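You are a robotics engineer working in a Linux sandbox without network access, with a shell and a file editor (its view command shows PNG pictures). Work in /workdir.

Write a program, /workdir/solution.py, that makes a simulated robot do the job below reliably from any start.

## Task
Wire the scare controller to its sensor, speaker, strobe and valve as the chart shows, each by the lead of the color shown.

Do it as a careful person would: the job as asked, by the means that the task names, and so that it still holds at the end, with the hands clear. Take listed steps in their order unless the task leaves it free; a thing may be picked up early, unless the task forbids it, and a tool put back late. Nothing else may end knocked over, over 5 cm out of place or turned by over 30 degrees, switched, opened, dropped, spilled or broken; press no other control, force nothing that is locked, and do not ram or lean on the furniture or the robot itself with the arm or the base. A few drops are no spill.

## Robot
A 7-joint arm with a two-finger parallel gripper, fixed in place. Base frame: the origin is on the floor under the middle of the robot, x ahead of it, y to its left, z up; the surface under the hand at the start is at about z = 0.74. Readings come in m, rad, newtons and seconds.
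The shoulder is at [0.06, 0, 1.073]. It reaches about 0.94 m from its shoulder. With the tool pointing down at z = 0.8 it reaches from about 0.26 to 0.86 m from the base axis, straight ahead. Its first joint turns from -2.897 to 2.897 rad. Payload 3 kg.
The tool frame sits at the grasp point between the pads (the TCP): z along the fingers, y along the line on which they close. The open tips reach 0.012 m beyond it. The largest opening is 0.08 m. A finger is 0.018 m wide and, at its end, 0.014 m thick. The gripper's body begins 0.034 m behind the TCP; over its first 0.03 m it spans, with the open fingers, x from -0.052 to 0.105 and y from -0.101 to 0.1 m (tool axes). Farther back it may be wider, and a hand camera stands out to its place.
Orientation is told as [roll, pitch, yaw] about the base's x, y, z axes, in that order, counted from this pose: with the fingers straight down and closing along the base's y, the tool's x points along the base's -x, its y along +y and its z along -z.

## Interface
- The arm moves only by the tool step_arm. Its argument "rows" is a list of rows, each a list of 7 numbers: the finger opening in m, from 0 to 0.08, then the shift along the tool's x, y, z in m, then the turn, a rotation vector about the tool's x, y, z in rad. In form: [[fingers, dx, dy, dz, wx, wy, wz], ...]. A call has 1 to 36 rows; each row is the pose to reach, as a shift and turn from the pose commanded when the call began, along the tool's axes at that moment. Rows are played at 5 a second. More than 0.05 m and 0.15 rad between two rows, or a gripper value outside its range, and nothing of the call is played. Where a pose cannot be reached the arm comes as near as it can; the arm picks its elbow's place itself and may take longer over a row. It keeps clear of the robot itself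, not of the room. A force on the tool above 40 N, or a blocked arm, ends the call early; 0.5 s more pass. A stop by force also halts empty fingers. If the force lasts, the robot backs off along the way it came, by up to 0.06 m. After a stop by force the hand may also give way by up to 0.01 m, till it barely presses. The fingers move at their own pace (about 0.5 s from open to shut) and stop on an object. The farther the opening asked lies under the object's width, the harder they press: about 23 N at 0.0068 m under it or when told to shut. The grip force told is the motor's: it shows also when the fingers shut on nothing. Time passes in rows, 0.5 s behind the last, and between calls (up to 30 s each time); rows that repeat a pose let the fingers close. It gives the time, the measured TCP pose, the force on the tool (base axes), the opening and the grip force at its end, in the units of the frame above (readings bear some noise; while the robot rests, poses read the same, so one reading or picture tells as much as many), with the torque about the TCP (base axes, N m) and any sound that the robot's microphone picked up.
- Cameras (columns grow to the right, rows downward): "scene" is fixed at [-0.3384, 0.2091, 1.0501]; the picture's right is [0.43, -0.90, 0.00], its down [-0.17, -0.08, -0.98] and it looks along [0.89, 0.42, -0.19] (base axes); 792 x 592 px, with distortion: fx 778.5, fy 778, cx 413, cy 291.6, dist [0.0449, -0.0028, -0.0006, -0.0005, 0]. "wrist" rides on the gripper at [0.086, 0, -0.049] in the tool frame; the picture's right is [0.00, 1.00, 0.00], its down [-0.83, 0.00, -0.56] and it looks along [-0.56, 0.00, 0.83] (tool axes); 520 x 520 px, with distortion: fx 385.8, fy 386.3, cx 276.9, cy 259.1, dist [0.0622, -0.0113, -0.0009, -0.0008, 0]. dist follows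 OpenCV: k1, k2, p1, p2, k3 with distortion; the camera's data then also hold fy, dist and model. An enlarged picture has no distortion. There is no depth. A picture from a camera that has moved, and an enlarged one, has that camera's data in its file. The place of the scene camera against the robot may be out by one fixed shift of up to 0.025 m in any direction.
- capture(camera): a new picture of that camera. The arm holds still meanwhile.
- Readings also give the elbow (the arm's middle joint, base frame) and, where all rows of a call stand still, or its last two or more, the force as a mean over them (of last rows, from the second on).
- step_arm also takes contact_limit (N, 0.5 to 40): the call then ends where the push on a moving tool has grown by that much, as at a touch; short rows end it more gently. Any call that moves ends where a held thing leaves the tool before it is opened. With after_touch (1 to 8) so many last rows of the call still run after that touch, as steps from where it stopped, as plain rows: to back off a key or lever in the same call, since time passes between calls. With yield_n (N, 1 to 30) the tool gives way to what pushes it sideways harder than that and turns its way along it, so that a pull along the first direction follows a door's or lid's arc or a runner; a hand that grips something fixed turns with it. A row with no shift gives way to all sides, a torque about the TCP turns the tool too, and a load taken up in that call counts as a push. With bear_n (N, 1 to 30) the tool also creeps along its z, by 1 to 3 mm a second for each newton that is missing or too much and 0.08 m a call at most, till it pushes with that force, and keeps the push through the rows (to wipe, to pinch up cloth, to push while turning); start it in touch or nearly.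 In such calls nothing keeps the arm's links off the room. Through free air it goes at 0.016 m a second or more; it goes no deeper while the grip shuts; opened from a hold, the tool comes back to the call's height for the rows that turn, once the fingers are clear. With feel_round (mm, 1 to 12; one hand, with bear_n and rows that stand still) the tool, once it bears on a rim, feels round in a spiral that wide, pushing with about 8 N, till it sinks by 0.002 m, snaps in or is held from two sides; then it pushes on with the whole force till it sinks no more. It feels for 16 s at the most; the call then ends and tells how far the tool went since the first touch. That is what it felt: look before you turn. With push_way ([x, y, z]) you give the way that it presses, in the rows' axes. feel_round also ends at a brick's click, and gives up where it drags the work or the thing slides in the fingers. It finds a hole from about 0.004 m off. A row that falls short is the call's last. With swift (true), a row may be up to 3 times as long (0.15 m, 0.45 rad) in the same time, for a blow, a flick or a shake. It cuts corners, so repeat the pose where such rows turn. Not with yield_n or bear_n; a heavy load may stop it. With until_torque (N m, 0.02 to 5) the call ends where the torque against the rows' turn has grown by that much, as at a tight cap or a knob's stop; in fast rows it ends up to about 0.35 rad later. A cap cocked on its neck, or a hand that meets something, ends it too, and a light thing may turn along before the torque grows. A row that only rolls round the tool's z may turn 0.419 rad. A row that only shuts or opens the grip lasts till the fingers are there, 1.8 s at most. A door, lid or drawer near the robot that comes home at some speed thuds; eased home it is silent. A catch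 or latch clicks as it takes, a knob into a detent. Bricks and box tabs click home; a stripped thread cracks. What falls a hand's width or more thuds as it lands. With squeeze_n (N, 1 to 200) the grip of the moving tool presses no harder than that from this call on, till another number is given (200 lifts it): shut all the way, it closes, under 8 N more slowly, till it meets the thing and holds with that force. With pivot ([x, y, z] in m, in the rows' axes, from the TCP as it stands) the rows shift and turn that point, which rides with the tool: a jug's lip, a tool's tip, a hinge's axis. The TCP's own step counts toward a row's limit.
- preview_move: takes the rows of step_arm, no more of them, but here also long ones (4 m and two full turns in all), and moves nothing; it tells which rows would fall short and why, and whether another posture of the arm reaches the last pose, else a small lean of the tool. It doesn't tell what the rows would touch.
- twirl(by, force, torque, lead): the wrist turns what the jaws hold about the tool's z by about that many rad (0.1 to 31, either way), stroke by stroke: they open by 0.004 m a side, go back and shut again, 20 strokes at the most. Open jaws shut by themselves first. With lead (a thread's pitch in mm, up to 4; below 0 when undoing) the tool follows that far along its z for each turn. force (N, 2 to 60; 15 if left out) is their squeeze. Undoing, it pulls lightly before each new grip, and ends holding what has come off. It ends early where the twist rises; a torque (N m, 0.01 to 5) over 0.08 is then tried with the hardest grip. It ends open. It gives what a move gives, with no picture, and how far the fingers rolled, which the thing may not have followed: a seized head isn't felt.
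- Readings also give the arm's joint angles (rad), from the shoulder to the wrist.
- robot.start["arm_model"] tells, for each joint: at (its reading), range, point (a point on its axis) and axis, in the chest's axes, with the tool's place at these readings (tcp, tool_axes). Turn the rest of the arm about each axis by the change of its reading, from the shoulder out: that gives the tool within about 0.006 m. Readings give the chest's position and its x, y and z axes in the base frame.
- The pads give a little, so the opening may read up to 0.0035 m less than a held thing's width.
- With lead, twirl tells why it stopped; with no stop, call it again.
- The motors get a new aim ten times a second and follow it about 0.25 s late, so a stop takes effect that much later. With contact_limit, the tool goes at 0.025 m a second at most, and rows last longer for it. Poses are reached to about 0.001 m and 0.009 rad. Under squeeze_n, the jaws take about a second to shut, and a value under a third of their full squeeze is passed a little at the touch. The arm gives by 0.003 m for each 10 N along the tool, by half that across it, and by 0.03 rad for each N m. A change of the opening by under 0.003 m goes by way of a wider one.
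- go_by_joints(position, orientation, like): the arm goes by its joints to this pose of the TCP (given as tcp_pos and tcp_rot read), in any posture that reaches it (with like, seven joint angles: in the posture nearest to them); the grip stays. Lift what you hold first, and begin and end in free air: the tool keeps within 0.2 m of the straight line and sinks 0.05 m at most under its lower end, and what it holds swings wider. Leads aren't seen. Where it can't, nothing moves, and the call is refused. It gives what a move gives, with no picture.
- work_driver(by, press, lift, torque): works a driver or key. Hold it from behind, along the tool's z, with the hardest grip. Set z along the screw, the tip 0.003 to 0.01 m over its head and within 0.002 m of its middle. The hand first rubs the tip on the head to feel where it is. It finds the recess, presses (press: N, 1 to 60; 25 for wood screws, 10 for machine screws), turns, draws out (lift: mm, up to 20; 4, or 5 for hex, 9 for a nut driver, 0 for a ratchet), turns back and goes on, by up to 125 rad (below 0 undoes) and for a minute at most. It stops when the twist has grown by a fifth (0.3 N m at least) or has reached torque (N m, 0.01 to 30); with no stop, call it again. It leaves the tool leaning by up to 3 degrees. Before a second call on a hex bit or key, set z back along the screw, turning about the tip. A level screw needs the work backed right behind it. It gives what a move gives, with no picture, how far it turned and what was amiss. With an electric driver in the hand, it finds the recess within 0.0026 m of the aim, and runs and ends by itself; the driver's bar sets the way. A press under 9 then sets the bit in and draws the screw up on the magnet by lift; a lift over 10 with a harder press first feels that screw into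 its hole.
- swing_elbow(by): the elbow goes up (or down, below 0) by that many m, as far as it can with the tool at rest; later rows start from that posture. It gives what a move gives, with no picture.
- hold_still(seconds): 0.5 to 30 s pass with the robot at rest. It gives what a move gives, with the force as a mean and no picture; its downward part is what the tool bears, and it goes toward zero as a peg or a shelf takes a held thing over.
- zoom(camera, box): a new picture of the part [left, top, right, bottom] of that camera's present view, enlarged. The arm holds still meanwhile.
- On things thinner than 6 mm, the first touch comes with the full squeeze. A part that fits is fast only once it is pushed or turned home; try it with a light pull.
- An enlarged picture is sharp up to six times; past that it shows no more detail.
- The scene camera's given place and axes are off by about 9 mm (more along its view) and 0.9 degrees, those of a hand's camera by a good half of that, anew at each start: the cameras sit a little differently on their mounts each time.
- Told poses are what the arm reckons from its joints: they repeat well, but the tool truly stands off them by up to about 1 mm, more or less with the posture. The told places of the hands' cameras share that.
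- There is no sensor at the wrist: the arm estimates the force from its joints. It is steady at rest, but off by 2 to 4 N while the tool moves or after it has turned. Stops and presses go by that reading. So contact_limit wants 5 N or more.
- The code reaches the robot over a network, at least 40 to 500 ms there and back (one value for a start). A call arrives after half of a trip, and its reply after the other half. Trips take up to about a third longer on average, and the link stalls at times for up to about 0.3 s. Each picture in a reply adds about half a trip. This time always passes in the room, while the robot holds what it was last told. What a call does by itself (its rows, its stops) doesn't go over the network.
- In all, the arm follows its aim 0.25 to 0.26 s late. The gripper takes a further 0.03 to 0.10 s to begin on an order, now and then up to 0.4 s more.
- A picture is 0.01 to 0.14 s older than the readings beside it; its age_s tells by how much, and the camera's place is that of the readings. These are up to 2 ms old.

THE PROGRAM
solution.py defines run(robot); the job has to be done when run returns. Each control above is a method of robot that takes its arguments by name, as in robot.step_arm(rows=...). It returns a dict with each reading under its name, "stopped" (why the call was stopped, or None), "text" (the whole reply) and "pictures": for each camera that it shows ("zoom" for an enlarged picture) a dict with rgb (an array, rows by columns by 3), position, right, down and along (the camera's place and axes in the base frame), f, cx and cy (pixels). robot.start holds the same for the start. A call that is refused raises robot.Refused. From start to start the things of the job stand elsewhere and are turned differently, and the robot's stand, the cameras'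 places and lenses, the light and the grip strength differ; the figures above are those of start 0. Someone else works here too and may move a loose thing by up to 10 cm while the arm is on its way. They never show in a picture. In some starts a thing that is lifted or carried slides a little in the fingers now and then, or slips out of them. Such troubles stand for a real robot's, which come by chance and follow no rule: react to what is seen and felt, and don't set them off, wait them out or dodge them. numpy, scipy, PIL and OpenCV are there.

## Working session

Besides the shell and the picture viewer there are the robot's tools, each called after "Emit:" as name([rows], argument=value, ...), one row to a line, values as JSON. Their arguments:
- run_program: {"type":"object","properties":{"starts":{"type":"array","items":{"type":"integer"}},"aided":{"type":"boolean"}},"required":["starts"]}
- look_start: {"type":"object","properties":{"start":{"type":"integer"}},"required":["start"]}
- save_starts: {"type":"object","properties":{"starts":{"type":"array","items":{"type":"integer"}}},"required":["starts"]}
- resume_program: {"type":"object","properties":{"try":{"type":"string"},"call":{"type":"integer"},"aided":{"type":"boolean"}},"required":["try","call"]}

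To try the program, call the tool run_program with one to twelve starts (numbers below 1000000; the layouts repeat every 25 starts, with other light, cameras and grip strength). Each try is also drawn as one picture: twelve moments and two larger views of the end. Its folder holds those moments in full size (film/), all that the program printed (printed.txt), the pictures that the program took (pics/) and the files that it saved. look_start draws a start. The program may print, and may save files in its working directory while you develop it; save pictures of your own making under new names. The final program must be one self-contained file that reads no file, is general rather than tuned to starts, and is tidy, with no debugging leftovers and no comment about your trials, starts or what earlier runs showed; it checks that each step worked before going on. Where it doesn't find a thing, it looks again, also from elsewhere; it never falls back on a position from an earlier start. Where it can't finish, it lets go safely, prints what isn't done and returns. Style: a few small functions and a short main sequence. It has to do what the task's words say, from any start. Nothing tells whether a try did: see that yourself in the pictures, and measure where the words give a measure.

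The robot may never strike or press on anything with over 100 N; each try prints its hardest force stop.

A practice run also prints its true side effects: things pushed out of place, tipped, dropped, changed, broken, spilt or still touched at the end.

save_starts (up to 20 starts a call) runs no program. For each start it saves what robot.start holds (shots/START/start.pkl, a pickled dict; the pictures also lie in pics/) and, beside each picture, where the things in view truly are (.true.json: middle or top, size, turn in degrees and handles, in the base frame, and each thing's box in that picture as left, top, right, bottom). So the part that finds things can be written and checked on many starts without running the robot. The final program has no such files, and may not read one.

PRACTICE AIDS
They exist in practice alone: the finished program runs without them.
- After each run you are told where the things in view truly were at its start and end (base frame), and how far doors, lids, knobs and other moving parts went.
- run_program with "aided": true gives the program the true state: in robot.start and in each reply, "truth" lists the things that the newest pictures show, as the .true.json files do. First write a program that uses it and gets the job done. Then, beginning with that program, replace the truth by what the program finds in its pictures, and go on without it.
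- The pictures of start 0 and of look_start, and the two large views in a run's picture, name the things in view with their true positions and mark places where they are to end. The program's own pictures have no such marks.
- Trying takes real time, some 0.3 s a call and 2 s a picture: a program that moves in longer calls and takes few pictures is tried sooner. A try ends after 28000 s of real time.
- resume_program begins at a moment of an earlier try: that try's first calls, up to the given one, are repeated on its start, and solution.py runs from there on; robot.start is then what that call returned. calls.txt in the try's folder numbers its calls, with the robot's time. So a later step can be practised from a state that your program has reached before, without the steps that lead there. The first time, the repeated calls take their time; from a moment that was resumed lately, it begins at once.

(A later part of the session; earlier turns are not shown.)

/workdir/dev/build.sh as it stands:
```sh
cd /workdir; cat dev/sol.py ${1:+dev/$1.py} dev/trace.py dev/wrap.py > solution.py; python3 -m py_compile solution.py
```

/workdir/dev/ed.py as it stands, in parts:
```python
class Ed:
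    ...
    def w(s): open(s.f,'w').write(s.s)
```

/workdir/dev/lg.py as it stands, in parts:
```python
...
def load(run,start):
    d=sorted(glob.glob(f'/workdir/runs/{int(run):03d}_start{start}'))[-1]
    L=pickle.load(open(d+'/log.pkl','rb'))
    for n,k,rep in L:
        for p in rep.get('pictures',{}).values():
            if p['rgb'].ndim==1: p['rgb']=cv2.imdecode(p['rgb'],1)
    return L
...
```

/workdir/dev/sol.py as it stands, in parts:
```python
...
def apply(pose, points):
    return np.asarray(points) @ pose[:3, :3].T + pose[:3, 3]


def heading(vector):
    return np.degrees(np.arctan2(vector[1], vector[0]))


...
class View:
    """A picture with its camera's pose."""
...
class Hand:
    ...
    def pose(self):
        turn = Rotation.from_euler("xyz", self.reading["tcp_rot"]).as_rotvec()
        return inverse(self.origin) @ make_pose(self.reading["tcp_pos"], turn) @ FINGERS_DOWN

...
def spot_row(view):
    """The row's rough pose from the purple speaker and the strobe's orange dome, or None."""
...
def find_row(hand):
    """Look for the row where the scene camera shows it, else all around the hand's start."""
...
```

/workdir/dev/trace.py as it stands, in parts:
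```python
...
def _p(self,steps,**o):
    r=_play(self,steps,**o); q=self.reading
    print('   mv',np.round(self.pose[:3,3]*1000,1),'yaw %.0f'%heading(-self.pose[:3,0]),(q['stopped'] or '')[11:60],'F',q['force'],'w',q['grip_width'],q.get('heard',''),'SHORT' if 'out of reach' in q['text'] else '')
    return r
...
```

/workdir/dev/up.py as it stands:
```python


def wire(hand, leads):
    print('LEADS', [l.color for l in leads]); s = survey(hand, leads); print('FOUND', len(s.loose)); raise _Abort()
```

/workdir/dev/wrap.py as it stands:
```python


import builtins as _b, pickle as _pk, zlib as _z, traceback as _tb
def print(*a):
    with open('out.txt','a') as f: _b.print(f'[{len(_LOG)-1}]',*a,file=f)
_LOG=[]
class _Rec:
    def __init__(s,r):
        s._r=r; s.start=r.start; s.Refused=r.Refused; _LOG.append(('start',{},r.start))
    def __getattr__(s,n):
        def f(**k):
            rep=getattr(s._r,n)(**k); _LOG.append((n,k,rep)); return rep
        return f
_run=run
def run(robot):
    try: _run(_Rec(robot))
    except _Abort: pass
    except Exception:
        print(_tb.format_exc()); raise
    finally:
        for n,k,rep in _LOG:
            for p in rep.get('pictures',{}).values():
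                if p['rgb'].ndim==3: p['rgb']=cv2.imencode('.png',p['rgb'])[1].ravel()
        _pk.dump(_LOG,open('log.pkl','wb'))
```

```bash
cd /workdir && head -12 runs/024_start130/out.txt; head -12 runs/024_start132/out.txt; python3 - <<'E'
import pickle,numpy as np
for s in (130,132):
    L=pickle.load(open(f'runs/024_start{s}/log.pkl','rb'))
    print(s,L[0][2]['text'][:900]); print(L[0][2]['arm_model'])
    for i in (1,3):
        print(L[i][0],len(L[i][1]['rows']),np.round(L[i][1]['rows'][-1],3)); print(L[i][2]['text'][:900])
E
```

```text
[1]    mv [  26.   459.2 1121.1] yaw 47  F [-3.0, -0.1, 0.5] w 0.0801  SHORT
[3]    mv [  27.3  458.5 1121.1] yaw 47  F [-2.7, 1.4, 0.9] w 0.0801  SHORT
[5]    mv [-181.5 -184.7  380.1] yaw 47  F [-2.3, -0.1, 0.6] w 0.0801  SHORT
[7]    mv [-184.6 -175.7  379.4] yaw 47  F [-2.6, 0.0, 0.5] w 0.0801  SHORT
[9]    mv [-187.  -174.9  378.9] yaw 47  F [-2.6, 0.3, 0.5] w 0.0801  SHORT
[11]    mv [-186.5 -174.   377.8] yaw 47  F [-3.5, -0.3, 0.1] w 0.0801  SHORT
[13]    mv [-186.7 -173.7  377.6] yaw 47  F [-3.5, 0.1, 0.1] w 0.0801  SHORT
[15]    mv [-156.  -112.2  246.9] yaw 71  F [-3.3, 1.1, -0.2] w 0.0801  SHORT
[17]    mv [-155.7 -119.5  245.7] yaw 71  F [-3.9, 1.0, -0.4] w 0.05  SHORT
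[18]    mv [-155.7 -119.5  245.7] yaw 71  F [-3.5, 1.0, -0.2] w 0.0598  
[19]    mv [-155.4 -119.3  251.4] yaw 71  F [-2.7, 1.6, -0.8] w 0.0598  SHORT
[20]    mv [-155.4 -119.3  251.4] yaw 71  F [-2.7, 1.7, -0.6] w 0.0598  
[1]    mv [ -64.7  385.  1082.7] yaw 15  F [-1.6, -0.2, -1.6] w 0.08  SHORT
[3]    mv [ -65.   384.8 1082.7] yaw 15  F [-1.0, -1.1, -1.0] w 0.08  SHORT
[5]    mv [-320.9 -282.8  342.7] yaw 12  F [-1.3, -0.9, -0.8] w 0.08  SHORT
[7]    mv [-326.  -305.7  345.5] yaw 15  F [-0.9, -0.5, -0.7] w 0.08  SHORT
[9]    mv [-326.3 -305.3  345.3] yaw 15  F [-0.3, -0.1, -0.3] w 0.08  SHORT
[11]    mv [-326.5 -304.9  345.1] yaw 15  F [-0.2, -0.1, -0.4] w 0.08  SHORT
[13]    mv [-311.5 -284.4  332.8] yaw 19  F [-0.3, -1.0, -0.6] w 0.08  SHORT
[15]    mv [-316.5 -283.3  332.8] yaw 19  F [-0.4, -0.8, -0.2] w 0.08  SHORT
[17]    mv [-317.  -283.8  332.9] yaw 19  F [-0.4, -0.9, -0.3] w 0.0499  SHORT
[18]    mv [-317.  -283.8  332.9] yaw 19  F [-0.2, -0.6, -0.1] w 0.06  
[19]    mv [-317.  -284.3  344.5] yaw 19  F [0.1, 0.1, -0.4] w 0.06  
[20]    mv [-317.  -284.3  344.4] yaw 19  F [-0.1, 0.0, -0.4] w 0.06  
130 t: 0.0
tcp_pos: [-0.1848, 0.4489, 1.118]
tcp_rot: [0.0, 0.0, 0.002]
force: [0.0, 0.0, 0.0]
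wrist_torque: [0.0, 0.0, 0.0]
grip_width: 0.0801
finger_force: 0.0
joint angles: [0.309, -1.197, 1.169, 2.014, 1.054, 1.744, 1.311]
elbow: [-0.232, -0.014, 1.218]
chest position: [0.0001, 0.0002, 1.0731]
chest axes: [[1.0, 0.0004, 0.0], [-0.0004, 1.0, 0.0], [0.0, 0.0, 1.0]]
{'at': [0.30875, -1.19712, 1.16867, 2.01411, 1.05488, 1.74411, 1.31127], 'range': [[-2.86234, 2.86234], [-1.72788, 1.72788], [-2.86234, 2.86234], [0.10472, 3.03687], [-2.86234, 2.86234], [-0.57596, 3.12414], [-3.64774, 2.07694]], 'point': [[0.06, 0.0, 0.0], [0.06, 0.0, 0.0], [-0.2203, -0.0894, 0.1153], [-0.2321, -0.0135, 0.1454], [-0.207, 0.3637, 0.2518], [-0.207, 0.3637, 0.2518], [-0.1846, 0.4489, 0.1448]], 'axis': [[0.0, 0.0, 1.0], [-0.3039, 0.9527, 0.0], [-0.887, -0.2829, 0.365], [-0.4389, 0.2709, -0.8567], [0.2508, 0.9525, 0.1727], [-0.9671, 0.2546, 0.0001], [0.0, 0.0002, -1.0]], 'slides': [False, False, False, False, False, False, False], 'tcp': [-0.1846, 0.4489, 0.0448], 'tool_axes': [[-1.0, -0.0021, 0.0], [-0.0021, 1.0, 0.0002], [0.0, 0.0002, -1.0]]}
step_arm 13 [ 0.08  -0.404  0.019 -0.006 -0.    -0.    -1.564]
t: 3.0
tcp_pos: [0.026, 0.4592, 1.1211]
tcp_rot: [-0.002, 0.0, 0.815]
force: [-3.0, -0.1, 0.5]
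wrist_torque: [-0.09, -0.39, 0.05]
grip_width: 0.0801
finger_force: 0.2
joint angles: [-0.204, -1.566, 0.974, 2.133, 1.216, 2.065, -0.101]
elbow: [-0.2351, 0.1311, 1.121]
out of reach, approached as far as the arm can: row 7 (row 7: the arm would meet the robot's body; short by 0.025 m and 0.105 rad)
joints allow a turn about the tool's z of: [0.0, 0.0]
chest position: [0.0001, 0.0002, 1.0731]
chest axes: [[1.0, -0.0001, 0.0], [0.0001, 1.0, 0.0001], [0.0, -0.0001, 1.0]]
step_arm 7 [ 0.08  -0.106 -0.153 -0.003 -0.002 -0.001 -0.769]
t: 4.6
tcp_pos: [0.0273, 0.4585, 1.1211]
tcp_rot: [-0.001, 0.0, 0.822]
force: [-2.7, 1.4, 0.9]
wrist_torque: [-0.11, -0.29, -0.03]
grip_width: 0.0801
finger_force: 0.0
joint angles: [-0.204, -1.564, 0.974, 2.135, 1.215, 2.061, -0.112]
elbow: [-0.2351, 0.131, 1.122]
out of reach, approached as far as the arm can: row 1 (row 1: the arm would meet the robot's body; short by 0.03 m and 0.122 rad)
joints allow a turn about the tool's z of: [0.0, 0.0]
chest position: [0.0001, 0.0002, 1.0731]
chest axes: [[1.0, 0.0, 0.0], [0.0, 1.0, 0.0], [0.0, 0.0, 1.0]]
132 t: 0.0
tcp_pos: [-0.1304, 0.3631, 1.0744]
tcp_rot: [0.0, 0.0, 0.002]
force: [0.0, 0.0, 0.0]
wrist_torque: [0.0, 0.0, 0.0]
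grip_width: 0.08
finger_force: 0.2
joint angles: [1.002, -0.73, 0.922, 2.461, 0.595, 1.239, 1.56]
elbow: [-0.0891, -0.1111, 1.3421]
chest position: [0.0002, 0.0001, 1.073]
chest axes: [[1.0, 0.0004, 0.0], [-0.0004, 1.0, 0.0], [0.0, 0.0, 1.0]]
{'at': [1.00199, -0.72885, 0.92153, 2.46039, 0.59533, 1.23866, 1.56067], 'range': [[-2.86234, 2.86234], [-1.72788, 1.72788], [-2.86234, 2.86234], [0.10472, 3.03687], [-2.86234, 2.86234], [-0.57596, 3.12414], [-3.64774, 2.07694]], 'point': [[0.06, 0.0, 0.0], [0.06, 0.0, 0.0], [-0.0534, -0.1773, 0.2357], [-0.0887, -0.1106, 0.2689], [-0.1313, 0.2751, 0.2083], [-0.1313, 0.2751, 0.2083], [-0.1304, 0.3631, 0.1013]], 'axis': [[0.0, 0.0, 1.0], [-0.8426, 0.5386, 0.0], [-0.3587, -0.5612, 0.7459], [-0.8294, -0.175, -0.5305], [0.009, 0.9454, -0.3259], [-1.0, 0.0094, -0.0004], [0.0005, 0.0002, -1.0]], 'slides': [False, False, False, False, False, False, False], 'tcp': [-0.1304, 0.3632, 0.0013], 'tool_axes': [[-1.0, -0.0008, -0.0005], [-0.0008, 1.0, 0.0002], [0.0005, 0.0002, -1.0]]}
step_arm 13 [ 0.08  -0.389  0.131 -0.05  -0.    -0.    -1.588]
t: 2.3
tcp_pos: [-0.0647, 0.385, 1.0827]
tcp_rot: [0.002, 0.0, 0.267]
force: [-1.6, -0.2, -1.6]
wrist_torque: [0.19, 0.09, -0.18]
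grip_width: 0.08
finger_force: 0.0
joint angles: [0.391, -1.33, 1.051, 2.395, 1.023, 1.723, 0.764]
elbow: [-0.242, -0.047, 1.1879]
out of reach, approached as far as the arm can: row 3 (row 3: the arm would meet the robot's body; short by 0.034 m and 0.14 rad)
joints allow a turn about the tool's z of: [1.396, 0.0]
chest position: [0.0002, 0.0002, 1.073]
chest axes: [[1.0, -0.0001, 0.0], [0.0001, 1.0, 0.0], [0.0, 0.0, 1.0]]
step_arm 11 [ 8.000e-02 -3.280e-01 -0.000e+00 -4.100e-02  2.000e-03  1.000e-03
 -1.358e+00]
t: 3.2
tcp_pos: [-0.065, 0.3848, 1.0827]
tcp_rot: [0.002, -0.002, 0.265]
force: [-1.0, -1.1, -1.0]
wrist_torque: [0.29, 0.12, -0.22]
grip_width: 0.08
finger_force: 0.1
joint angles: [0.391, -1.33, 1.051, 2.395, 1.021, 1.723, 0.766]
elbow: [-0.242, -0.047, 1.1879]
out of reach, approached as far as the arm can: row 1 (row 1: the arm would meet the robot's body; short by 0.033 m and 0.14 rad)
joints allow a turn about the tool's z of: [1.396, 0.0]
chest position: [0.0002, 0.0001, 1.073]
chest axes: [[1.0, 0.0, 0.0], [0.0, 1.0, 0.0], [0.0, 0.0, 1.0]]
```

Emit:
save_starts(starts=[1000,1001,1002,1003,1004,1005,1006,1007,1008,1009,1010,1011,1012,1013,1014,1015,1016,1017,1018,1019])

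```text
shots/1000: start.pkl, pics/000_scene.true.json, pics/000_wrist.true.json
shots/1001: start.pkl, pics/000_scene.true.json, pics/000_wrist.true.json
shots/1002: start.pkl, pics/000_scene.true.json, pics/000_wrist.true.json
shots/1003: start.pkl, pics/000_scene.true.json, pics/000_wrist.true.json
shots/1004: start.pkl, pics/000_scene.true.json, pics/000_wrist.true.json
shots/1005: start.pkl, pics/000_scene.true.json, pics/000_wrist.true.json
shots/1006: start.pkl, pics/000_scene.true.json, pics/000_wrist.true.json
shots/1007: start.pkl, pics/000_scene.true.json, pics/000_wrist.true.json
shots/1008: start.pkl, pics/000_scene.true.json, pics/000_wrist.true.json
shots/1009: start.pkl, pics/000_scene.true.json, pics/000_wrist.true.json
shots/1010: start.pkl, pics/000_scene.true.json, pics/000_wrist.true.json
shots/1011: start.pkl, pics/000_scene.true.json, pics/000_wrist.true.json
shots/1012: start.pkl, pics/000_scene.true.json, pics/000_wrist.true.json
shots/1013: start.pkl, pics/000_scene.true.json, pics/000_wrist.true.json
shots/1014: start.pkl, pics/000_scene.true.json, pics/000_wrist.true.json
shots/1015: start.pkl, pics/000_scene.true.json, pics/000_wrist.true.json
shots/1016: start.pkl, pics/000_scene.true.json, pics/000_wrist.true.json
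shots/1017: start.pkl, pics/000_scene.true.json, pics/000_wrist.true.json
shots/1018: start.pkl, pics/000_scene.true.json, pics/000_wrist.true.json
shots/1019: start.pkl, pics/000_scene.true.json, pics/000_wrist.true.json
```

```bash
cd /workdir; python3 - <<'E'
import pickle,glob,json,numpy as np,re
seen={}
for f in glob.glob('runs/*/pics/000_wrist.json'):
    s=int(re.search(r'start(\d+)',f)[1]); seen[s]=json.load(open(f))['position']
for l in range(25):
    print(l,' '.join('%d(%.2f,%.2f,%.2f)'%(s,seen[s][0]+.086,seen[s][1],seen[s][2]-.049) for s in sorted(seen) if s%25==l))
E
```

```text
0 0(0.32,0.45,1.09) 50(-0.07,0.48,1.07) 125(0.07,0.52,1.11)
1 1(-0.01,0.46,1.10) 26(-0.08,0.43,1.07) 51(0.04,0.55,1.05) 76(0.44,0.21,1.05) 126(-0.03,0.47,1.08)
2 2(0.09,0.37,1.03) 27(0.44,0.21,1.07) 52(-0.00,0.40,1.10) 102(0.24,0.49,1.07)
3 3(0.40,0.39,1.01) 28(0.48,0.06,1.07) 53(0.46,0.27,1.10) 78(0.23,0.44,1.08) 103(0.19,0.34,1.02)
4 4(-0.06,0.39,1.04) 54(0.43,0.22,1.04) 104(0.00,0.41,1.11)
5 5(0.01,0.41,1.04) 55(0.12,0.46,1.01) 130(-0.18,0.45,1.12)
6 6(0.44,0.33,1.09) 56(0.36,0.43,1.09) 81(0.12,0.41,1.01) 106(-0.06,0.41,1.04)
7 7(0.41,0.26,1.02) 57(-0.07,0.40,1.04) 132(-0.13,0.36,1.07)
8 8(0.07,0.37,1.03) 58(0.00,0.49,1.02) 133(0.23,0.35,1.02)
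9 9(0.46,0.28,1.08) 34(0.37,0.31,1.02) 59(0.43,0.22,1.08) 84(-0.11,0.47,1.10) 109(0.40,0.27,1.08)
10 10(-0.17,0.48,1.01) 35(0.39,0.15,1.10) 60(0.34,0.35,1.11) 85(0.38,0.38,1.05) 110(-0.14,0.46,1.11)
11 11(-0.11,0.44,1.11) 61(0.32,0.46,1.07) 111(0.05,0.54,1.09)
12 12(0.42,0.27,1.02) 37(0.15,0.39,1.05) 62(0.41,0.29,1.06) 87(0.17,0.42,1.02) 112(0.34,0.45,1.09)
13 13(0.08,0.43,1.08) 38(0.41,0.26,1.06) 63(0.39,0.28,1.01) 113(0.38,0.27,1.09)
14 14(0.44,0.32,1.08) 64(-0.01,0.40,1.10) 139(0.11,0.41,1.05)
15 15(0.15,0.51,1.07) 65(0.35,0.35,1.02) 140(0.20,0.47,1.06)
16 16(0.32,0.46,1.09) 41(-0.03,0.41,1.06) 66(0.36,0.32,1.04) 91(0.40,0.09,1.07) 141(0.30,0.38,1.12)
17 17(0.13,0.44,1.06) 42(0.07,0.47,1.03) 67(0.43,0.23,1.03) 92(0.49,0.27,1.12) 117(0.40,0.24,1.05)
18 18(0.39,0.12,1.10) 68(0.09,0.44,1.03) 143(-0.02,0.50,1.06)
19 19(0.11,0.49,1.09) 69(0.10,0.37,1.12) 144(-0.00,0.47,1.12)
20 20(0.06,0.42,1.04) 45(0.24,0.44,1.10) 70(0.20,0.40,1.08) 145(0.40,0.28,1.12)
21 21(-0.15,0.46,1.08) 46(0.02,0.52,1.05) 71(0.04,0.53,1.04) 96(0.16,0.48,1.09) 121(0.12,0.39,1.11)
22 22(0.05,0.50,1.03) 72(-0.10,0.45,1.04) 97(0.39,0.29,1.02) 147(0.14,0.44,1.10)
23 23(0.37,0.15,1.02) 73(0.20,0.40,1.07) 98(0.12,0.46,1.02)
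24 24(0.39,0.40,1.03) 74(-0.07,0.48,1.10) 124(0.17,0.47,1.04)
```

Emit:
save_starts(starts=[1020,1021,1022,1023,1024,1025,1026,1027,1028,1029,1030,1031,1032,1033,1034,1035,1036,1037,1038,1039])

```text
shots/1020: start.pkl, pics/000_scene.true.json, pics/000_wrist.true.json
shots/1021: start.pkl, pics/000_scene.true.json, pics/000_wrist.true.json
shots/1022: start.pkl, pics/000_scene.true.json, pics/000_wrist.true.json
shots/1023: start.pkl, pics/000_scene.true.json, pics/000_wrist.true.json
shots/1024: start.pkl, pics/000_scene.true.json, pics/000_wrist.true.json
shots/1025: start.pkl, pics/000_scene.true.json, pics/000_wrist.true.json
shots/1026: start.pkl, pics/000_scene.true.json, pics/000_wrist.true.json
shots/1027: start.pkl, pics/000_scene.true.json, pics/000_wrist.true.json
shots/1028: start.pkl, pics/000_scene.true.json, pics/000_wrist.true.json
shots/1029: start.pkl, pics/000_scene.true.json, pics/000_wrist.true.json
shots/1030: start.pkl, pics/000_scene.true.json, pics/000_wrist.true.json
shots/1031: start.pkl, pics/000_scene.true.json, pics/000_wrist.true.json
shots/1032: start.pkl, pics/000_scene.true.json, pics/000_wrist.true.json
shots/1033: start.pkl, pics/000_scene.true.json, pics/000_wrist.true.json
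shots/1034: start.pkl, pics/000_scene.true.json, pics/000_wrist.true.json
shots/1035: start.pkl, pics/000_scene.true.json, pics/000_wrist.true.json
shots/1036: start.pkl, pics/000_scene.true.json, pics/000_wrist.true.json
shots/1037: start.pkl, pics/000_scene.true.json, pics/000_wrist.true.json
shots/1038: start.pkl, pics/000_scene.true.json, pics/000_wrist.true.json
shots/1039: start.pkl, pics/000_scene.true.json, pics/000_wrist.true.json
```

Emit:
save_starts(starts=[1040,1041,1042,1043,1044,1045,1046,1047,1048,1049,1050,1051,1052,1053,1054,1055,1056,1057,1058,1059])

```text
shots/1040: start.pkl, pics/000_scene.true.json, pics/000_wrist.true.json
shots/1041: start.pkl, pics/000_scene.true.json, pics/000_wrist.true.json
shots/1042: start.pkl, pics/000_scene.true.json, pics/000_wrist.true.json
shots/1043: start.pkl, pics/000_scene.true.json, pics/000_wrist.true.json
shots/1044: start.pkl, pics/000_scene.true.json, pics/000_wrist.true.json
shots/1045: start.pkl, pics/000_scene.true.json, pics/000_wrist.true.json
shots/1046: start.pkl, pics/000_scene.true.json, pics/000_wrist.true.json
shots/1047: start.pkl, pics/000_scene.true.json, pics/000_wrist.true.json
shots/1048: start.pkl, pics/000_scene.true.json, pics/000_wrist.true.json
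shots/1049: start.pkl, pics/000_scene.true.json, pics/000_wrist.true.json
shots/1050: start.pkl, pics/000_scene.true.json, pics/000_wrist.true.json
shots/1051: start.pkl, pics/000_scene.true.json, pics/000_wrist.true.json
shots/1052: start.pkl, pics/000_scene.true.json, pics/000_wrist.true.json
shots/1053: start.pkl, pics/000_scene.true.json, pics/000_wrist.true.json
shots/1054: start.pkl, pics/000_scene.true.json, pics/000_wrist.true.json
shots/1055: start.pkl, pics/000_scene.true.json, pics/000_wrist.true.json
shots/1056: start.pkl, pics/000_scene.true.json, pics/000_wrist.true.json
shots/1057: start.pkl, pics/000_scene.true.json, pics/000_wrist.true.json
shots/1058: start.pkl, pics/000_scene.true.json, pics/000_wrist.true.json
shots/1059: start.pkl, pics/000_scene.true.json, pics/000_wrist.true.json
```

Emit:
save_starts(starts=[1060,1061,1062,1063,1064,1065,1066,1067,1068,1069,1070,1071,1072,1073,1074,1075,1076,1077,1078,1079])

```text
shots/1060: start.pkl, pics/000_scene.true.json, pics/000_wrist.true.json
shots/1061: start.pkl, pics/000_scene.true.json, pics/000_wrist.true.json
shots/1062: start.pkl, pics/000_scene.true.json, pics/000_wrist.true.json
shots/1063: start.pkl, pics/000_scene.true.json, pics/000_wrist.true.json
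shots/1064: start.pkl, pics/000_scene.true.json, pics/000_wrist.true.json
shots/1065: start.pkl, pics/000_scene.true.json, pics/000_wrist.true.json
shots/1066: start.pkl, pics/000_scene.true.json, pics/000_wrist.true.json
shots/1067: start.pkl, pics/000_scene.true.json, pics/000_wrist.true.json
shots/1068: start.pkl, pics/000_scene.true.json, pics/000_wrist.true.json
shots/1069: start.pkl, pics/000_scene.true.json, pics/000_wrist.true.json
shots/1070: start.pkl, pics/000_scene.true.json, pics/000_wrist.true.json
shots/1071: start.pkl, pics/000_scene.true.json, pics/000_wrist.true.json
shots/1072: start.pkl, pics/000_scene.true.json, pics/000_wrist.true.json
shots/1073: start.pkl, pics/000_scene.true.json, pics/000_wrist.true.json
shots/1074: start.pkl, pics/000_scene.true.json, pics/000_wrist.true.json
shots/1075: start.pkl, pics/000_scene.true.json, pics/000_wrist.true.json
shots/1076: start.pkl, pics/000_scene.true.json, pics/000_wrist.true.json
shots/1077: start.pkl, pics/000_scene.true.json, pics/000_wrist.true.json
shots/1078: start.pkl, pics/000_scene.true.json, pics/000_wrist.true.json
shots/1079: start.pkl, pics/000_scene.true.json, pics/000_wrist.true.json
```

Emit:
save_starts(starts=[1080,1081,1082,1083,1084,1085,1086,1087,1088,1089,1090,1091,1092,1093,1094,1095,1096,1097,1098,1099])

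```text
shots/1080: start.pkl, pics/000_scene.true.json, pics/000_wrist.true.json
shots/1081: start.pkl, pics/000_scene.true.json, pics/000_wrist.true.json
shots/1082: start.pkl, pics/000_scene.true.json, pics/000_wrist.true.json
shots/1083: start.pkl, pics/000_scene.true.json, pics/000_wrist.true.json
shots/1084: start.pkl, pics/000_scene.true.json, pics/000_wrist.true.json
shots/1085: start.pkl, pics/000_scene.true.json, pics/000_wrist.true.json
shots/1086: start.pkl, pics/000_scene.true.json, pics/000_wrist.true.json
shots/1087: start.pkl, pics/000_scene.true.json, pics/000_wrist.true.json
shots/1088: start.pkl, pics/000_scene.true.json, pics/000_wrist.true.json
shots/1089: start.pkl, pics/000_scene.true.json, pics/000_wrist.true.json
shots/1090: start.pkl, pics/000_scene.true.json, pics/000_wrist.true.json
shots/1091: start.pkl, pics/000_scene.true.json, pics/000_wrist.true.json
shots/1092: start.pkl, pics/000_scene.true.json, pics/000_wrist.true.json
shots/1093: start.pkl, pics/000_scene.true.json, pics/000_wrist.true.json
shots/1094: start.pkl, pics/000_scene.true.json, pics/000_wrist.true.json
shots/1095: start.pkl, pics/000_scene.true.json, pics/000_wrist.true.json
shots/1096: start.pkl, pics/000_scene.true.json, pics/000_wrist.true.json
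shots/1097: start.pkl, pics/000_scene.true.json, pics/000_wrist.true.json
shots/1098: start.pkl, pics/000_scene.true.json, pics/000_wrist.true.json
shots/1099: start.pkl, pics/000_scene.true.json, pics/000_wrist.true.json
```

Emit:
save_starts(starts=[1100,1101,1102,1103,1104,1105,1106,1107,1108,1109,1110,1111,1112,1113,1114,1115,1116,1117,1118,1119])

```text
shots/1100: start.pkl, pics/000_scene.true.json, pics/000_wrist.true.json
shots/1101: start.pkl, pics/000_scene.true.json, pics/000_wrist.true.json
shots/1102: start.pkl, pics/000_scene.true.json, pics/000_wrist.true.json
shots/1103: start.pkl, pics/000_scene.true.json, pics/000_wrist.true.json
shots/1104: start.pkl, pics/000_scene.true.json, pics/000_wrist.true.json
shots/1105: start.pkl, pics/000_scene.true.json, pics/000_wrist.true.json
shots/1106: start.pkl, pics/000_scene.true.json, pics/000_wrist.true.json
shots/1107: start.pkl, pics/000_scene.true.json, pics/000_wrist.true.json
shots/1108: start.pkl, pics/000_scene.true.json, pics/000_wrist.true.json
shots/1109: start.pkl, pics/000_scene.true.json, pics/000_wrist.true.json
shots/1110: start.pkl, pics/000_scene.true.json, pics/000_wrist.true.json
shots/1111: start.pkl, pics/000_scene.true.json, pics/000_wrist.true.json
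shots/1112: start.pkl, pics/000_scene.true.json, pics/000_wrist.true.json
shots/1113: start.pkl, pics/000_scene.true.json, pics/000_wrist.true.json
shots/1114: start.pkl, pics/000_scene.true.json, pics/000_wrist.true.json
shots/1115: start.pkl, pics/000_scene.true.json, pics/000_wrist.true.json
shots/1116: start.pkl, pics/000_scene.true.json, pics/000_wrist.true.json
shots/1117: start.pkl, pics/000_scene.true.json, pics/000_wrist.true.json
shots/1118: start.pkl, pics/000_scene.true.json, pics/000_wrist.true.json
shots/1119: start.pkl, pics/000_scene.true.json, pics/000_wrist.true.json
```

Emit:
save_starts(starts=[1120,1121,1122,1123,1124,1125,1126,1127,1128,1129,1130,1131,1132,1133,1134,1135,1136,1137,1138,1139])

```text
shots/1120: start.pkl, pics/000_scene.true.json, pics/000_wrist.true.json
shots/1121: start.pkl, pics/000_scene.true.json, pics/000_wrist.true.json
shots/1122: start.pkl, pics/000_scene.true.json, pics/000_wrist.true.json
shots/1123: start.pkl, pics/000_scene.true.json, pics/000_wrist.true.json
shots/1124: start.pkl, pics/000_scene.true.json, pics/000_wrist.true.json
shots/1125: start.pkl, pics/000_scene.true.json, pics/000_wrist.true.json
shots/1126: start.pkl, pics/000_scene.true.json, pics/000_wrist.true.json
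shots/1127: start.pkl, pics/000_scene.true.json, pics/000_wrist.true.json
shots/1128: start.pkl, pics/000_scene.true.json, pics/000_wrist.true.json
shots/1129: start.pkl, pics/000_scene.true.json, pics/000_wrist.true.json
shots/1130: start.pkl, pics/000_scene.true.json, pics/000_wrist.true.json
shots/1131: start.pkl, pics/000_scene.true.json, pics/000_wrist.true.json
shots/1132: start.pkl, pics/000_scene.true.json, pics/000_wrist.true.json
shots/1133: start.pkl, pics/000_scene.true.json, pics/000_wrist.true.json
shots/1134: start.pkl, pics/000_scene.true.json, pics/000_wrist.true.json
shots/1135: start.pkl, pics/000_scene.true.json, pics/000_wrist.true.json
shots/1136: start.pkl, pics/000_scene.true.json, pics/000_wrist.true.json
shots/1137: start.pkl, pics/000_scene.true.json, pics/000_wrist.true.json
shots/1138: start.pkl, pics/000_scene.true.json, pics/000_wrist.true.json
shots/1139: start.pkl, pics/000_scene.true.json, pics/000_wrist.true.json
```

```bash
cd /workdir/dev && cat > st.py <<'E'
import pickle,glob,json,numpy as np,sys
from sol import *
R=[]
for f in glob.glob('../shots/*/start.pkl'):
    s=int(f.split('/')[2]); st=pickle.load(open(f,'rb'))
    row=spot_row(View(st['pictures']['scene']))
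    R.append((heading(st['tcp_pos']),s,st['tcp_pos'],st['tcp_rot'],st['joint angles'],None if row is None else (np.round(row[:2,3],2).tolist(),round(heading(row[:3,0]))),st['chest position']))
R.sort()
for r in R[:5]+R[-22:]: print('%.0f'%r[0],*r[1:6])
print(len(R),'unseen',[r[1] for r in R if r[5] is None])
A=np.array([r[5][0]+[r[5][1]] for r in R if r[5]]); print(A.min(0),A.max(0))
print([ (r[1],r[5]) for r in R if r[5] and (abs(r[5][1])>6 or not .1<r[5][0][0]<.55 or not .5<r[5][0][1]<.78)])
C=np.array([r[6] for r in R]); print(C.min(0),C.max(0))
C=np.array([r[3] for r in R]); print(C.min(0),C.max(0))
C=np.array([r[4] for r in R]); print(C.min(0),C.max(0))
E
python3 st.py
```

```text
8 28 [0.4782, 0.0632, 1.0713] [0.0, 0.0, 0.0] [0.133, -0.375, 0.017, 2.466, 0.007, 1.052, 0.145] ([0.35, 0.61], -1)
12 1003 [0.4244, 0.0872, 1.0705] [0.0, 0.0, 0.0] [0.22, -0.536, 0.014, 2.601, 0.009, 1.079, 0.229] ([0.41, 0.61], 0)
13 1126 [0.4001, 0.0924, 1.1143] [0.0, 0.0, 0.0] [0.239, -0.648, 0.023, 2.567, 0.014, 1.222, 0.253] ([0.31, 0.59], -1)
15 1091 [0.3957, 0.1096, 1.0797] [0.002, 0.0, 0.0] [0.326, -0.621, -0.01, 2.639, -0.007, 1.124, 0.321] ([0.3, 0.6], 1)
17 18 [0.3928, 0.1192, 1.0962] [0.0, 0.0, -0.002] [0.337, -0.632, 0.005, 2.602, 0.003, 1.171, 0.342] ([0.32, 0.72], 1)
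99 1114 [-0.0785, 0.4786, 1.111] [0.0, 0.0, 0.002] [0.866, -0.297, 0.908, 2.159, 0.251, 1.182, 1.655] ([0.29, 0.6], 0)
100 1124 [-0.0692, 0.412, 1.0645] [0.0, 0.0, 0.0] [1.333, -0.391, 0.51, 2.447, 0.216, 1.049, 1.702] ([0.3, 0.66], -2)
100 1071 [-0.0857, 0.4774, 1.0163] [-0.002, 0.0, 0.0] [0.618, -0.23, 1.218, 2.304, 0.271, 0.937, 1.667] ([0.21, 0.63], -1)
100 1051 [-0.074, 0.4036, 1.0106] [0.0, 0.0, 0.0] [1.452, -0.316, 0.435, 2.548, 0.171, 0.888, 1.761] ([0.3, 0.58], 1)
101 26 [-0.0849, 0.4338, 1.0693] [0.0, 0.0, 0.0] [1.365, -0.304, 0.499, 2.365, 0.166, 1.052, 1.761] ([0.35, 0.63], 2)
102 1062 [-0.0962, 0.4714, 1.0927] [0.002, 0.001, -0.002] [1.035, -0.25, 0.803, 2.203, 0.199, 1.121, 1.738] ([0.22, 0.59], -3)
102 1108 [-0.0796, 0.3769, 1.0438] [0.0, 0.0, 0.0] [1.669, -0.424, 0.248, 2.571, 0.12, 0.988, 1.827] ([0.32, 0.61], 1)
102 1130 [-0.1029, 0.474, 1.0393] [0.0, 0.0, 0.002] [0.951, -0.169, 0.925, 2.271, 0.162, 0.979, 1.778] None
103 1004 [-0.1102, 0.473, 1.081] [0.0, 0.0, 0.0] [1.023, -0.216, 0.85, 2.203, 0.183, 1.091, 1.775] ([0.35, 0.73], 2)
103 1044 [-0.1087, 0.4595, 1.0326] [0.002, -0.002, 0.0] [1.129, -0.18, 0.775, 2.321, 0.154, 0.955, 1.806] ([0.33, 0.7], 1)
104 11 [-0.1058, 0.4387, 1.1133] [0.0, 0.0, 0.0] [1.45, -0.297, 0.443, 2.25, 0.136, 1.164, 1.822] ([0.35, 0.69], 0)
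104 1129 [-0.1139, 0.4715, 1.031] [0.0, 0.0, 0.0] [1.428, -0.099, 0.489, 2.281, 0.058, 0.949, 1.881] ([0.32, 0.74], 0)
104 1099 [-0.1162, 0.4712, 1.1124] [0.0, 0.0, 0.0] [1.121, -0.227, 0.756, 2.143, 0.169, 1.171, 1.798] ([0.34, 0.68], 0)
104 1031 [-0.1217, 0.4798, 1.0343] [0.0, 0.0, 0.002] [0.918, -0.115, 0.997, 2.241, 0.117, 0.967, 1.845] ([0.35, 0.67], 2)
104 30 [-0.1199, 0.47, 1.0639] [-0.002, 0.0, 0.0] [0.955, -0.211, 0.941, 2.227, 0.197, 1.051, 1.787] ([0.23, 0.68], 0)
106 1020 [-0.1327, 0.4668, 1.0853] [0.0, 0.0, 0.0] [1.379, -0.164, 0.559, 2.19, 0.098, 1.093, 1.887] ([0.31, 0.66], 1)
106 1005 [-0.1246, 0.4314, 1.0734] [0.0, 0.0, 0.0] [1.688, -0.243, 0.272, 2.325, 0.075, 1.052, 1.916] ([0.23, 0.65], 0)
107 21 [-0.1459, 0.4631, 1.0803] [0.002, 0.0, 0.0] [1.346, -0.159, 0.618, 2.194, 0.103, 1.079, 1.909] ([0.27, 0.64], -3)
108 1094 [-0.1343, 0.4231, 1.026] [0.0, 0.0, 0.002] [1.766, -0.194, 0.23, 2.407, 0.054, 0.925, 1.957] ([0.33, 0.71], 0)
109 1034 [-0.1533, 0.4386, 1.0114] [0.0, 0.0, 0.002] [1.778, -0.106, 0.243, 2.354, 0.033, 0.89, 1.998] ([0.26, 0.73], 2)
109 10 [-0.1707, 0.4831, 1.0113] [0.003, 0.001, 0.0] [2.1, 0.03, -0.084, 2.196, 0.003, 0.913, 2.012] ([0.26, 0.71], -1)
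112 1047 [-0.1821, 0.4495, 1.0174] [-0.004, 0.0, 0.0] [1.85, -0.047, 0.213, 2.269, 0.014, 0.92, 2.056] ([0.21, 0.72], 1)
180 unseen [1125, 1045, 37, 1009, 1115, 1130]
[ 0.18  0.58 -5.  ] [0.49 0.76 2.  ]
[]
[-3.0000e-04 -3.0000e-04  1.0727e+00] [2.0000e-04 3.0000e-04 1.0733e+00]
[-0.004 -0.005 -0.004] [0.004 0.004 0.007]
[ 0.133 -0.648 -0.328  2.073 -0.164  0.885  0.145] [2.1   0.03  1.218 2.782 0.372 1.222 2.056]
```

```bash
cd /workdir/dev && cat ed.py && python3 - <<'E'
from ed import *
e=Ed()
e.r('''        like = np.multiply(self.robot.start["joint angles"], (0, 1, 0, 1, 0, 1, 0))
        like[0] = np.radians(heading(pose[:3, 3] - apply(self.origin, self.shoulder)))
        like[6] = like[0] - turn[2]
        with suppress(self.robot.Refused):
            self.reading = self.robot.go_by_joints(
                position=pose[:3, 3].tolist(), orientation=turn.tolist(), like=like.tolist())
''','''        bearing = np.radians(heading(pose[:3, 3] - apply(self.origin, self.shoulder)))
        like = np.array([bearing, -0.3, 0, 2.35, 0, 1.05, bearing - turn[2]])
        with suppress(self.robot.Refused):
            self.reading = self.robot.go_by_joints(
                position=pose[:3, 3].tolist(), orientation=turn.tolist(), like=like.tolist())

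    def raise_elbow(self):
        """Keep the elbow off the robot's own body, which would block the arm."""
        with suppress(self.robot.Refused):
            self.reading = self.robot.swing_elbow(by=0.3)
''')
e.r('''    try:
        hand.origin = find_row(hand)
''','''    try:
        hand.raise_elbow()
        hand.origin = find_row(hand)
''')
e.w()
E
python3 - <<'E'
s=open('/workdir/dev/wrap.py').read()
s=s.replace("""            rep=getattr(s._r,n)(**k); _LOG.append((n,k,rep)); return rep""","""            try: rep=getattr(s._r,n)(**k)
            except s.Refused as x: print('REFUSED',n,k if n!='step_arm' else '',x); raise
            _LOG.append((n,k,rep))
            if n in ('swing_elbow','go_by_joints'): print('  ',n,rep['joint angles'],rep['elbow'],rep['stopped'],rep['t'])
            return rep""")
open('/workdir/dev/wrap.py','w').write(s)
s=open('/workdir/dev/trace.py').read()
s=s.replace("'SHORT' if 'out of reach' in q['text'] else '')","'SHORT '+q['text'].split('as the arm can')[1].split('\\n')[0]+str(q['joint angles']) if 'out of reach' in q['text'] else '')")
open('/workdir/dev/trace.py','w').write(s)
E
cd /workdir; sh dev/build.sh up
```

```text
class Ed:
    def __init__(s,f='/workdir/dev/sol.py'): s.f=f; s.s=open(f).read()
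    def r(s,a,b):
        assert s.s.count(a)==1,(s.s.count(a),a); s.s=s.s.replace(a,b)
    def fn(s,name,b):
        import re
        m=re.search(r'^( *)def '+name+r'\(',s.s,re.M); ind=len(m[1])
        e=re.compile(r'\n\n+ {0,%d}\S'%ind).search(s.s,m.end())
        s.s=s.s[:m.start()]+b.strip('\n')+(s.s[e.start():] if e else '\n')
    def w(s): open(s.f,'w').write(s.s)
```

Emit:
run_program(starts=[130,132,1071,1130,1047,1003])

```text
start 130: the program ran to its end; ended at 23 s after 23 calls; force stops 0; side effects: none; picture: runs/032_start130/film.png
truly, at the start (base frame, m): yellow lead middle [0.264, 0.474, 0.743]; yellow plug middle [0.081, 0.48, 0.746], turned -25.0 degrees; yellow plug middle [0.447, 0.468, 0.746], turned 5.0 degrees; green lead middle [0.3, 0.623, 0.743]; green plug middle [0.117, 0.624, 0.746], turned 8.0 degrees; green plug middle [0.483, 0.623, 0.746], turned 18.0 degrees; red lead middle [0.196, 0.522, 0.743]; red plug middle [0.02, 0.56, 0.746], turned 55.0 degrees; red plug middle [0.374, 0.487, 0.746], turned -106.0 degrees; blue lead middle [0.31, 0.53, 0.743]; blue plug middle [0.13, 0.543, 0.746], turned 12.0 degrees; blue plug middle [0.49, 0.517, 0.746], turned 1.0 degrees; knurled bezel middle [-0.27, 0.495, 0.753], turned 90.0 degrees; scrap tray middle [-0.155, 0.57, 0.752], turned 0.0 degrees
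truly, at the end (base frame, m): yellow lead middle [0.264, 0.474, 0.743]; yellow plug middle [0.081, 0.48, 0.746], turned -25.0 degrees; green lead middle [0.3, 0.623, 0.743]; green plug middle [0.117, 0.624, 0.746], turned 8.0 degrees; green plug middle [0.483, 0.623, 0.746], turned 18.0 degrees; red lead middle [0.196, 0.522, 0.743]; red plug middle [0.02, 0.56, 0.746], turned 55.0 degrees; red plug middle [0.374, 0.487, 0.746], turned -106.0 degrees; blue lead middle [0.31, 0.53, 0.743]; blue plug middle [0.13, 0.543, 0.746], turned 12.0 degrees; scrap tray middle [-0.155, 0.57, 0.752], turned 0.0 degrees

start 132: the program ran to its end; ended at 16 s after 23 calls; force stops 0; side effects: none; picture: runs/032_start132/film.png
truly, at the start (base frame, m): yellow lead middle [0.323, 0.546, 0.743]; yellow plug middle [0.14, 0.552, 0.746], turned -35.0 degrees; yellow plug middle [0.506, 0.541, 0.746], turned -15.0 degrees; green lead middle [0.316, 0.602, 0.744]; green plug middle [0.134, 0.593, 0.746], turned 7.0 degrees; green plug middle [0.494, 0.575, 0.746], turned 29.0 degrees; red lead middle [0.205, 0.489, 0.743]; red plug middle [0.025, 0.487, 0.746], turned -2.0 degrees; red plug middle [0.386, 0.492, 0.746], turned -19.0 degrees; blue lead middle [0.237, 0.607, 0.743]; blue plug middle [0.066, 0.635, 0.746], turned -21.0 degrees; blue plug middle [0.407, 0.554, 0.746], turned 37.0 degrees; knurled bezel middle [-0.22, 0.545, 0.753], turned 90.0 degrees; scrap tray middle [-0.105, 0.62, 0.752], turned 0.0 degrees
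truly, at the end (base frame, m): yellow lead middle [0.323, 0.546, 0.743]; yellow plug middle [0.14, 0.552, 0.746], turned -35.0 degrees; yellow plug middle [0.506, 0.541, 0.746], turned -15.0 degrees; green lead middle [0.316, 0.602, 0.744]; green plug middle [0.134, 0.593, 0.746], turned 7.0 degrees; green plug middle [0.494, 0.575, 0.746], turned 29.0 degrees; red lead middle [0.205, 0.489, 0.743]; red plug middle [0.025, 0.487, 0.746], turned -2.0 degrees; red plug middle [0.386, 0.492, 0.746], turned -19.0 degrees; blue lead middle [0.237, 0.607, 0.743]; blue plug middle [0.066, 0.635, 0.746], turned -21.0 degrees; blue plug middle [0.407, 0.554, 0.746], turned 37.0 degrees; scrap tray middle [-0.105, 0.62, 0.752], turned 0.0 degrees

start 1071: the program ran to its end; ended at 34 s after 28 calls; force stops 0; side effects: none; picture: runs/032_start1071/film.png
truly, at the start (base frame, m): yellow lead middle [0.184, 0.509, 0.743]; yellow plug middle [0.004, 0.529, 0.746], turned 1.0 degrees; yellow plug middle [0.364, 0.49, 0.746], turned -8.0 degrees; green lead middle [0.222, 0.624, 0.743]; green plug middle [0.039, 0.619, 0.746], turned 10.0 degrees; green plug middle [0.405, 0.629, 0.746], turned 20.0 degrees; red lead middle [0.356, 0.545, 0.743]; red plug middle [0.175, 0.547, 0.746], turned -4.0 degrees; red plug middle [0.536, 0.543, 0.746], turned -20.0 degrees; blue lead middle [0.271, 0.495, 0.744]; blue plug middle [0.097, 0.532, 0.746], turned 21.0 degrees; blue plug middle [0.446, 0.461, 0.746], turned -71.0 degrees; scrap tray middle [-0.105, 0.57, 0.752], turned 0.0 degrees
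truly, at the end (base frame, m): yellow lead middle [0.184, 0.509, 0.743]; yellow plug middle [0.004, 0.529, 0.746], turned 1.0 degrees; yellow plug middle [0.364, 0.49, 0.746], turned -8.0 degrees; green lead middle [0.222, 0.624, 0.743]; green plug middle [0.039, 0.619, 0.746], turned 10.0 degrees; green plug middle [0.405, 0.629, 0.746], turned 20.0 degrees; red lead middle [0.356, 0.545, 0.743]; red plug middle [0.175, 0.547, 0.746], turned -4.0 degrees; red plug middle [0.536, 0.543, 0.746], turned -20.0 degrees; blue lead middle [0.271, 0.495, 0.744]; blue plug middle [0.097, 0.532, 0.746], turned 21.0 degrees; blue plug middle [0.446, 0.461, 0.746], turned -71.0 degrees

start 1130: the program ran to its end; ended at 44 s after 36 calls; force stops 0; side effects: none; picture: runs/032_start1130/film.png
truly, at the start (base frame, m): yellow lead middle [0.264, 0.474, 0.743]; yellow plug middle [0.081, 0.48, 0.746], turned -25.0 degrees; yellow plug middle [0.447, 0.468, 0.746], turned 5.0 degrees; green lead middle [0.3, 0.623, 0.743]; green plug middle [0.117, 0.624, 0.746], turned 8.0 degrees; green plug middle [0.483, 0.623, 0.746], turned 18.0 degrees; red lead middle [0.196, 0.522, 0.743]; red plug middle [0.02, 0.56, 0.746], turned 55.0 degrees; red plug middle [0.374, 0.487, 0.746], turned -106.0 degrees; blue lead middle [0.31, 0.53, 0.743]; blue plug middle [0.13, 0.543, 0.746], turned 12.0 degrees; blue plug middle [0.49, 0.517, 0.746], turned 1.0 degrees; scrap tray middle [-0.155, 0.57, 0.752], turned 0.0 degrees
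truly, at the end (base frame, m): yellow lead middle [0.264, 0.474, 0.743]; yellow plug middle [0.081, 0.48, 0.746], turned -25.0 degrees; yellow plug middle [0.447, 0.468, 0.746], turned 5.0 degrees; green lead middle [0.3, 0.623, 0.743]; green plug middle [0.117, 0.624, 0.746], turned 8.0 degrees; green plug middle [0.483, 0.623, 0.746], turned 18.0 degrees; red lead middle [0.196, 0.522, 0.743]; red plug middle [0.02, 0.56, 0.746], turned 55.0 degrees; red plug middle [0.374, 0.487, 0.746], turned -106.0 degrees; blue lead middle [0.31, 0.53, 0.743]; blue plug middle [0.13, 0.543, 0.746], turned 12.0 degrees; blue plug middle [0.49, 0.517, 0.746], turned 1.0 degrees

start 1047: the program ran to its end; ended at 29 s after 27 calls; force stops 0; side effects: none; picture: runs/032_start1047/film.png
truly, at the start (base frame, m): yellow lead middle [0.306, 0.607, 0.744]; yellow plug middle [0.124, 0.597, 0.746], turned 20.0 degrees; yellow plug middle [0.488, 0.617, 0.746], turned 90.0 degrees; green lead middle [0.172, 0.626, 0.744]; green plug middle [-0.01, 0.613, 0.746], turned -2.0 degrees; green plug middle [0.354, 0.646, 0.747], turned 8.0 degrees; red lead middle [0.245, 0.49, 0.743]; red plug middle [0.064, 0.484, 0.746], turned -1.0 degrees; red plug middle [0.426, 0.497, 0.746], turned -17.0 degrees; blue lead middle [0.302, 0.616, 0.743]; blue plug middle [0.129, 0.659, 0.746], turned -17.0 degrees; blue plug middle [0.475, 0.564, 0.746], turned -22.0 degrees; knurled bezel middle [-0.27, 0.545, 0.753], turned 90.0 degrees; scrap tray middle [-0.155, 0.62, 0.752], turned 0.0 degrees
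truly, at the end (base frame, m): yellow lead middle [0.306, 0.607, 0.744]; yellow plug middle [0.124, 0.597, 0.746], turned 20.0 degrees; yellow plug middle [0.488, 0.617, 0.746], turned 90.0 degrees; green lead middle [0.172, 0.626, 0.744]; green plug middle [-0.01, 0.613, 0.746], turned -2.0 degrees; green plug middle [0.354, 0.646, 0.747], turned 8.0 degrees; red lead middle [0.245, 0.49, 0.743]; red plug middle [0.064, 0.484, 0.746], turned -1.0 degrees; red plug middle [0.426, 0.497, 0.746], turned -17.0 degrees; blue lead middle [0.302, 0.616, 0.743]; blue plug middle [0.129, 0.659, 0.746], turned -17.0 degrees; blue plug middle [0.475, 0.564, 0.746], turned -22.0 degrees

start 1003: the program ran to its end; ended at 33 s after 24 calls; force stops 0; side effects: none; picture: runs/032_start1003/film.png
truly, at the start (base frame, m): yellow lead middle [0.414, 0.456, 0.743]; yellow plug middle [0.232, 0.432, 0.746], turned -15.0 degrees; yellow plug middle [0.595, 0.48, 0.746], turned 15.0 degrees; green lead middle [0.439, 0.568, 0.743]; green plug middle [0.257, 0.565, 0.747], turned 6.0 degrees; green plug middle [0.621, 0.565, 0.746], turned 13.0 degrees; red lead middle [0.381, 0.392, 0.743]; red plug middle [0.201, 0.374, 0.746], turned 3.0 degrees; red plug middle [0.56, 0.41, 0.746], turned -14.0 degrees; blue lead middle [0.312, 0.571, 0.744]; blue plug middle [0.132, 0.568, 0.746], turned 98.0 degrees; blue plug middle [0.492, 0.58, 0.747], turned 7.0 degrees
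truly, at the end (base frame, m): yellow lead middle [0.414, 0.456, 0.743]; yellow plug middle [0.232, 0.432, 0.746], turned -15.0 degrees; yellow plug middle [0.595, 0.48, 0.746], turned 15.0 degrees; green lead middle [0.439, 0.568, 0.743]; green plug middle [0.257, 0.565, 0.747], turned 6.0 degrees; green plug middle [0.621, 0.565, 0.746], turned 13.0 degrees; red lead middle [0.381, 0.392, 0.743]; red plug middle [0.201, 0.374, 0.746], turned 3.0 degrees; red plug middle [0.56, 0.41, 0.746], turned -14.0 degrees; blue lead middle [0.312, 0.571, 0.744]; blue plug middle [0.132, 0.568, 0.746], turned 98.0 degrees; blue plug middle [0.492, 0.58, 0.747], turned 7.0 degrees
```

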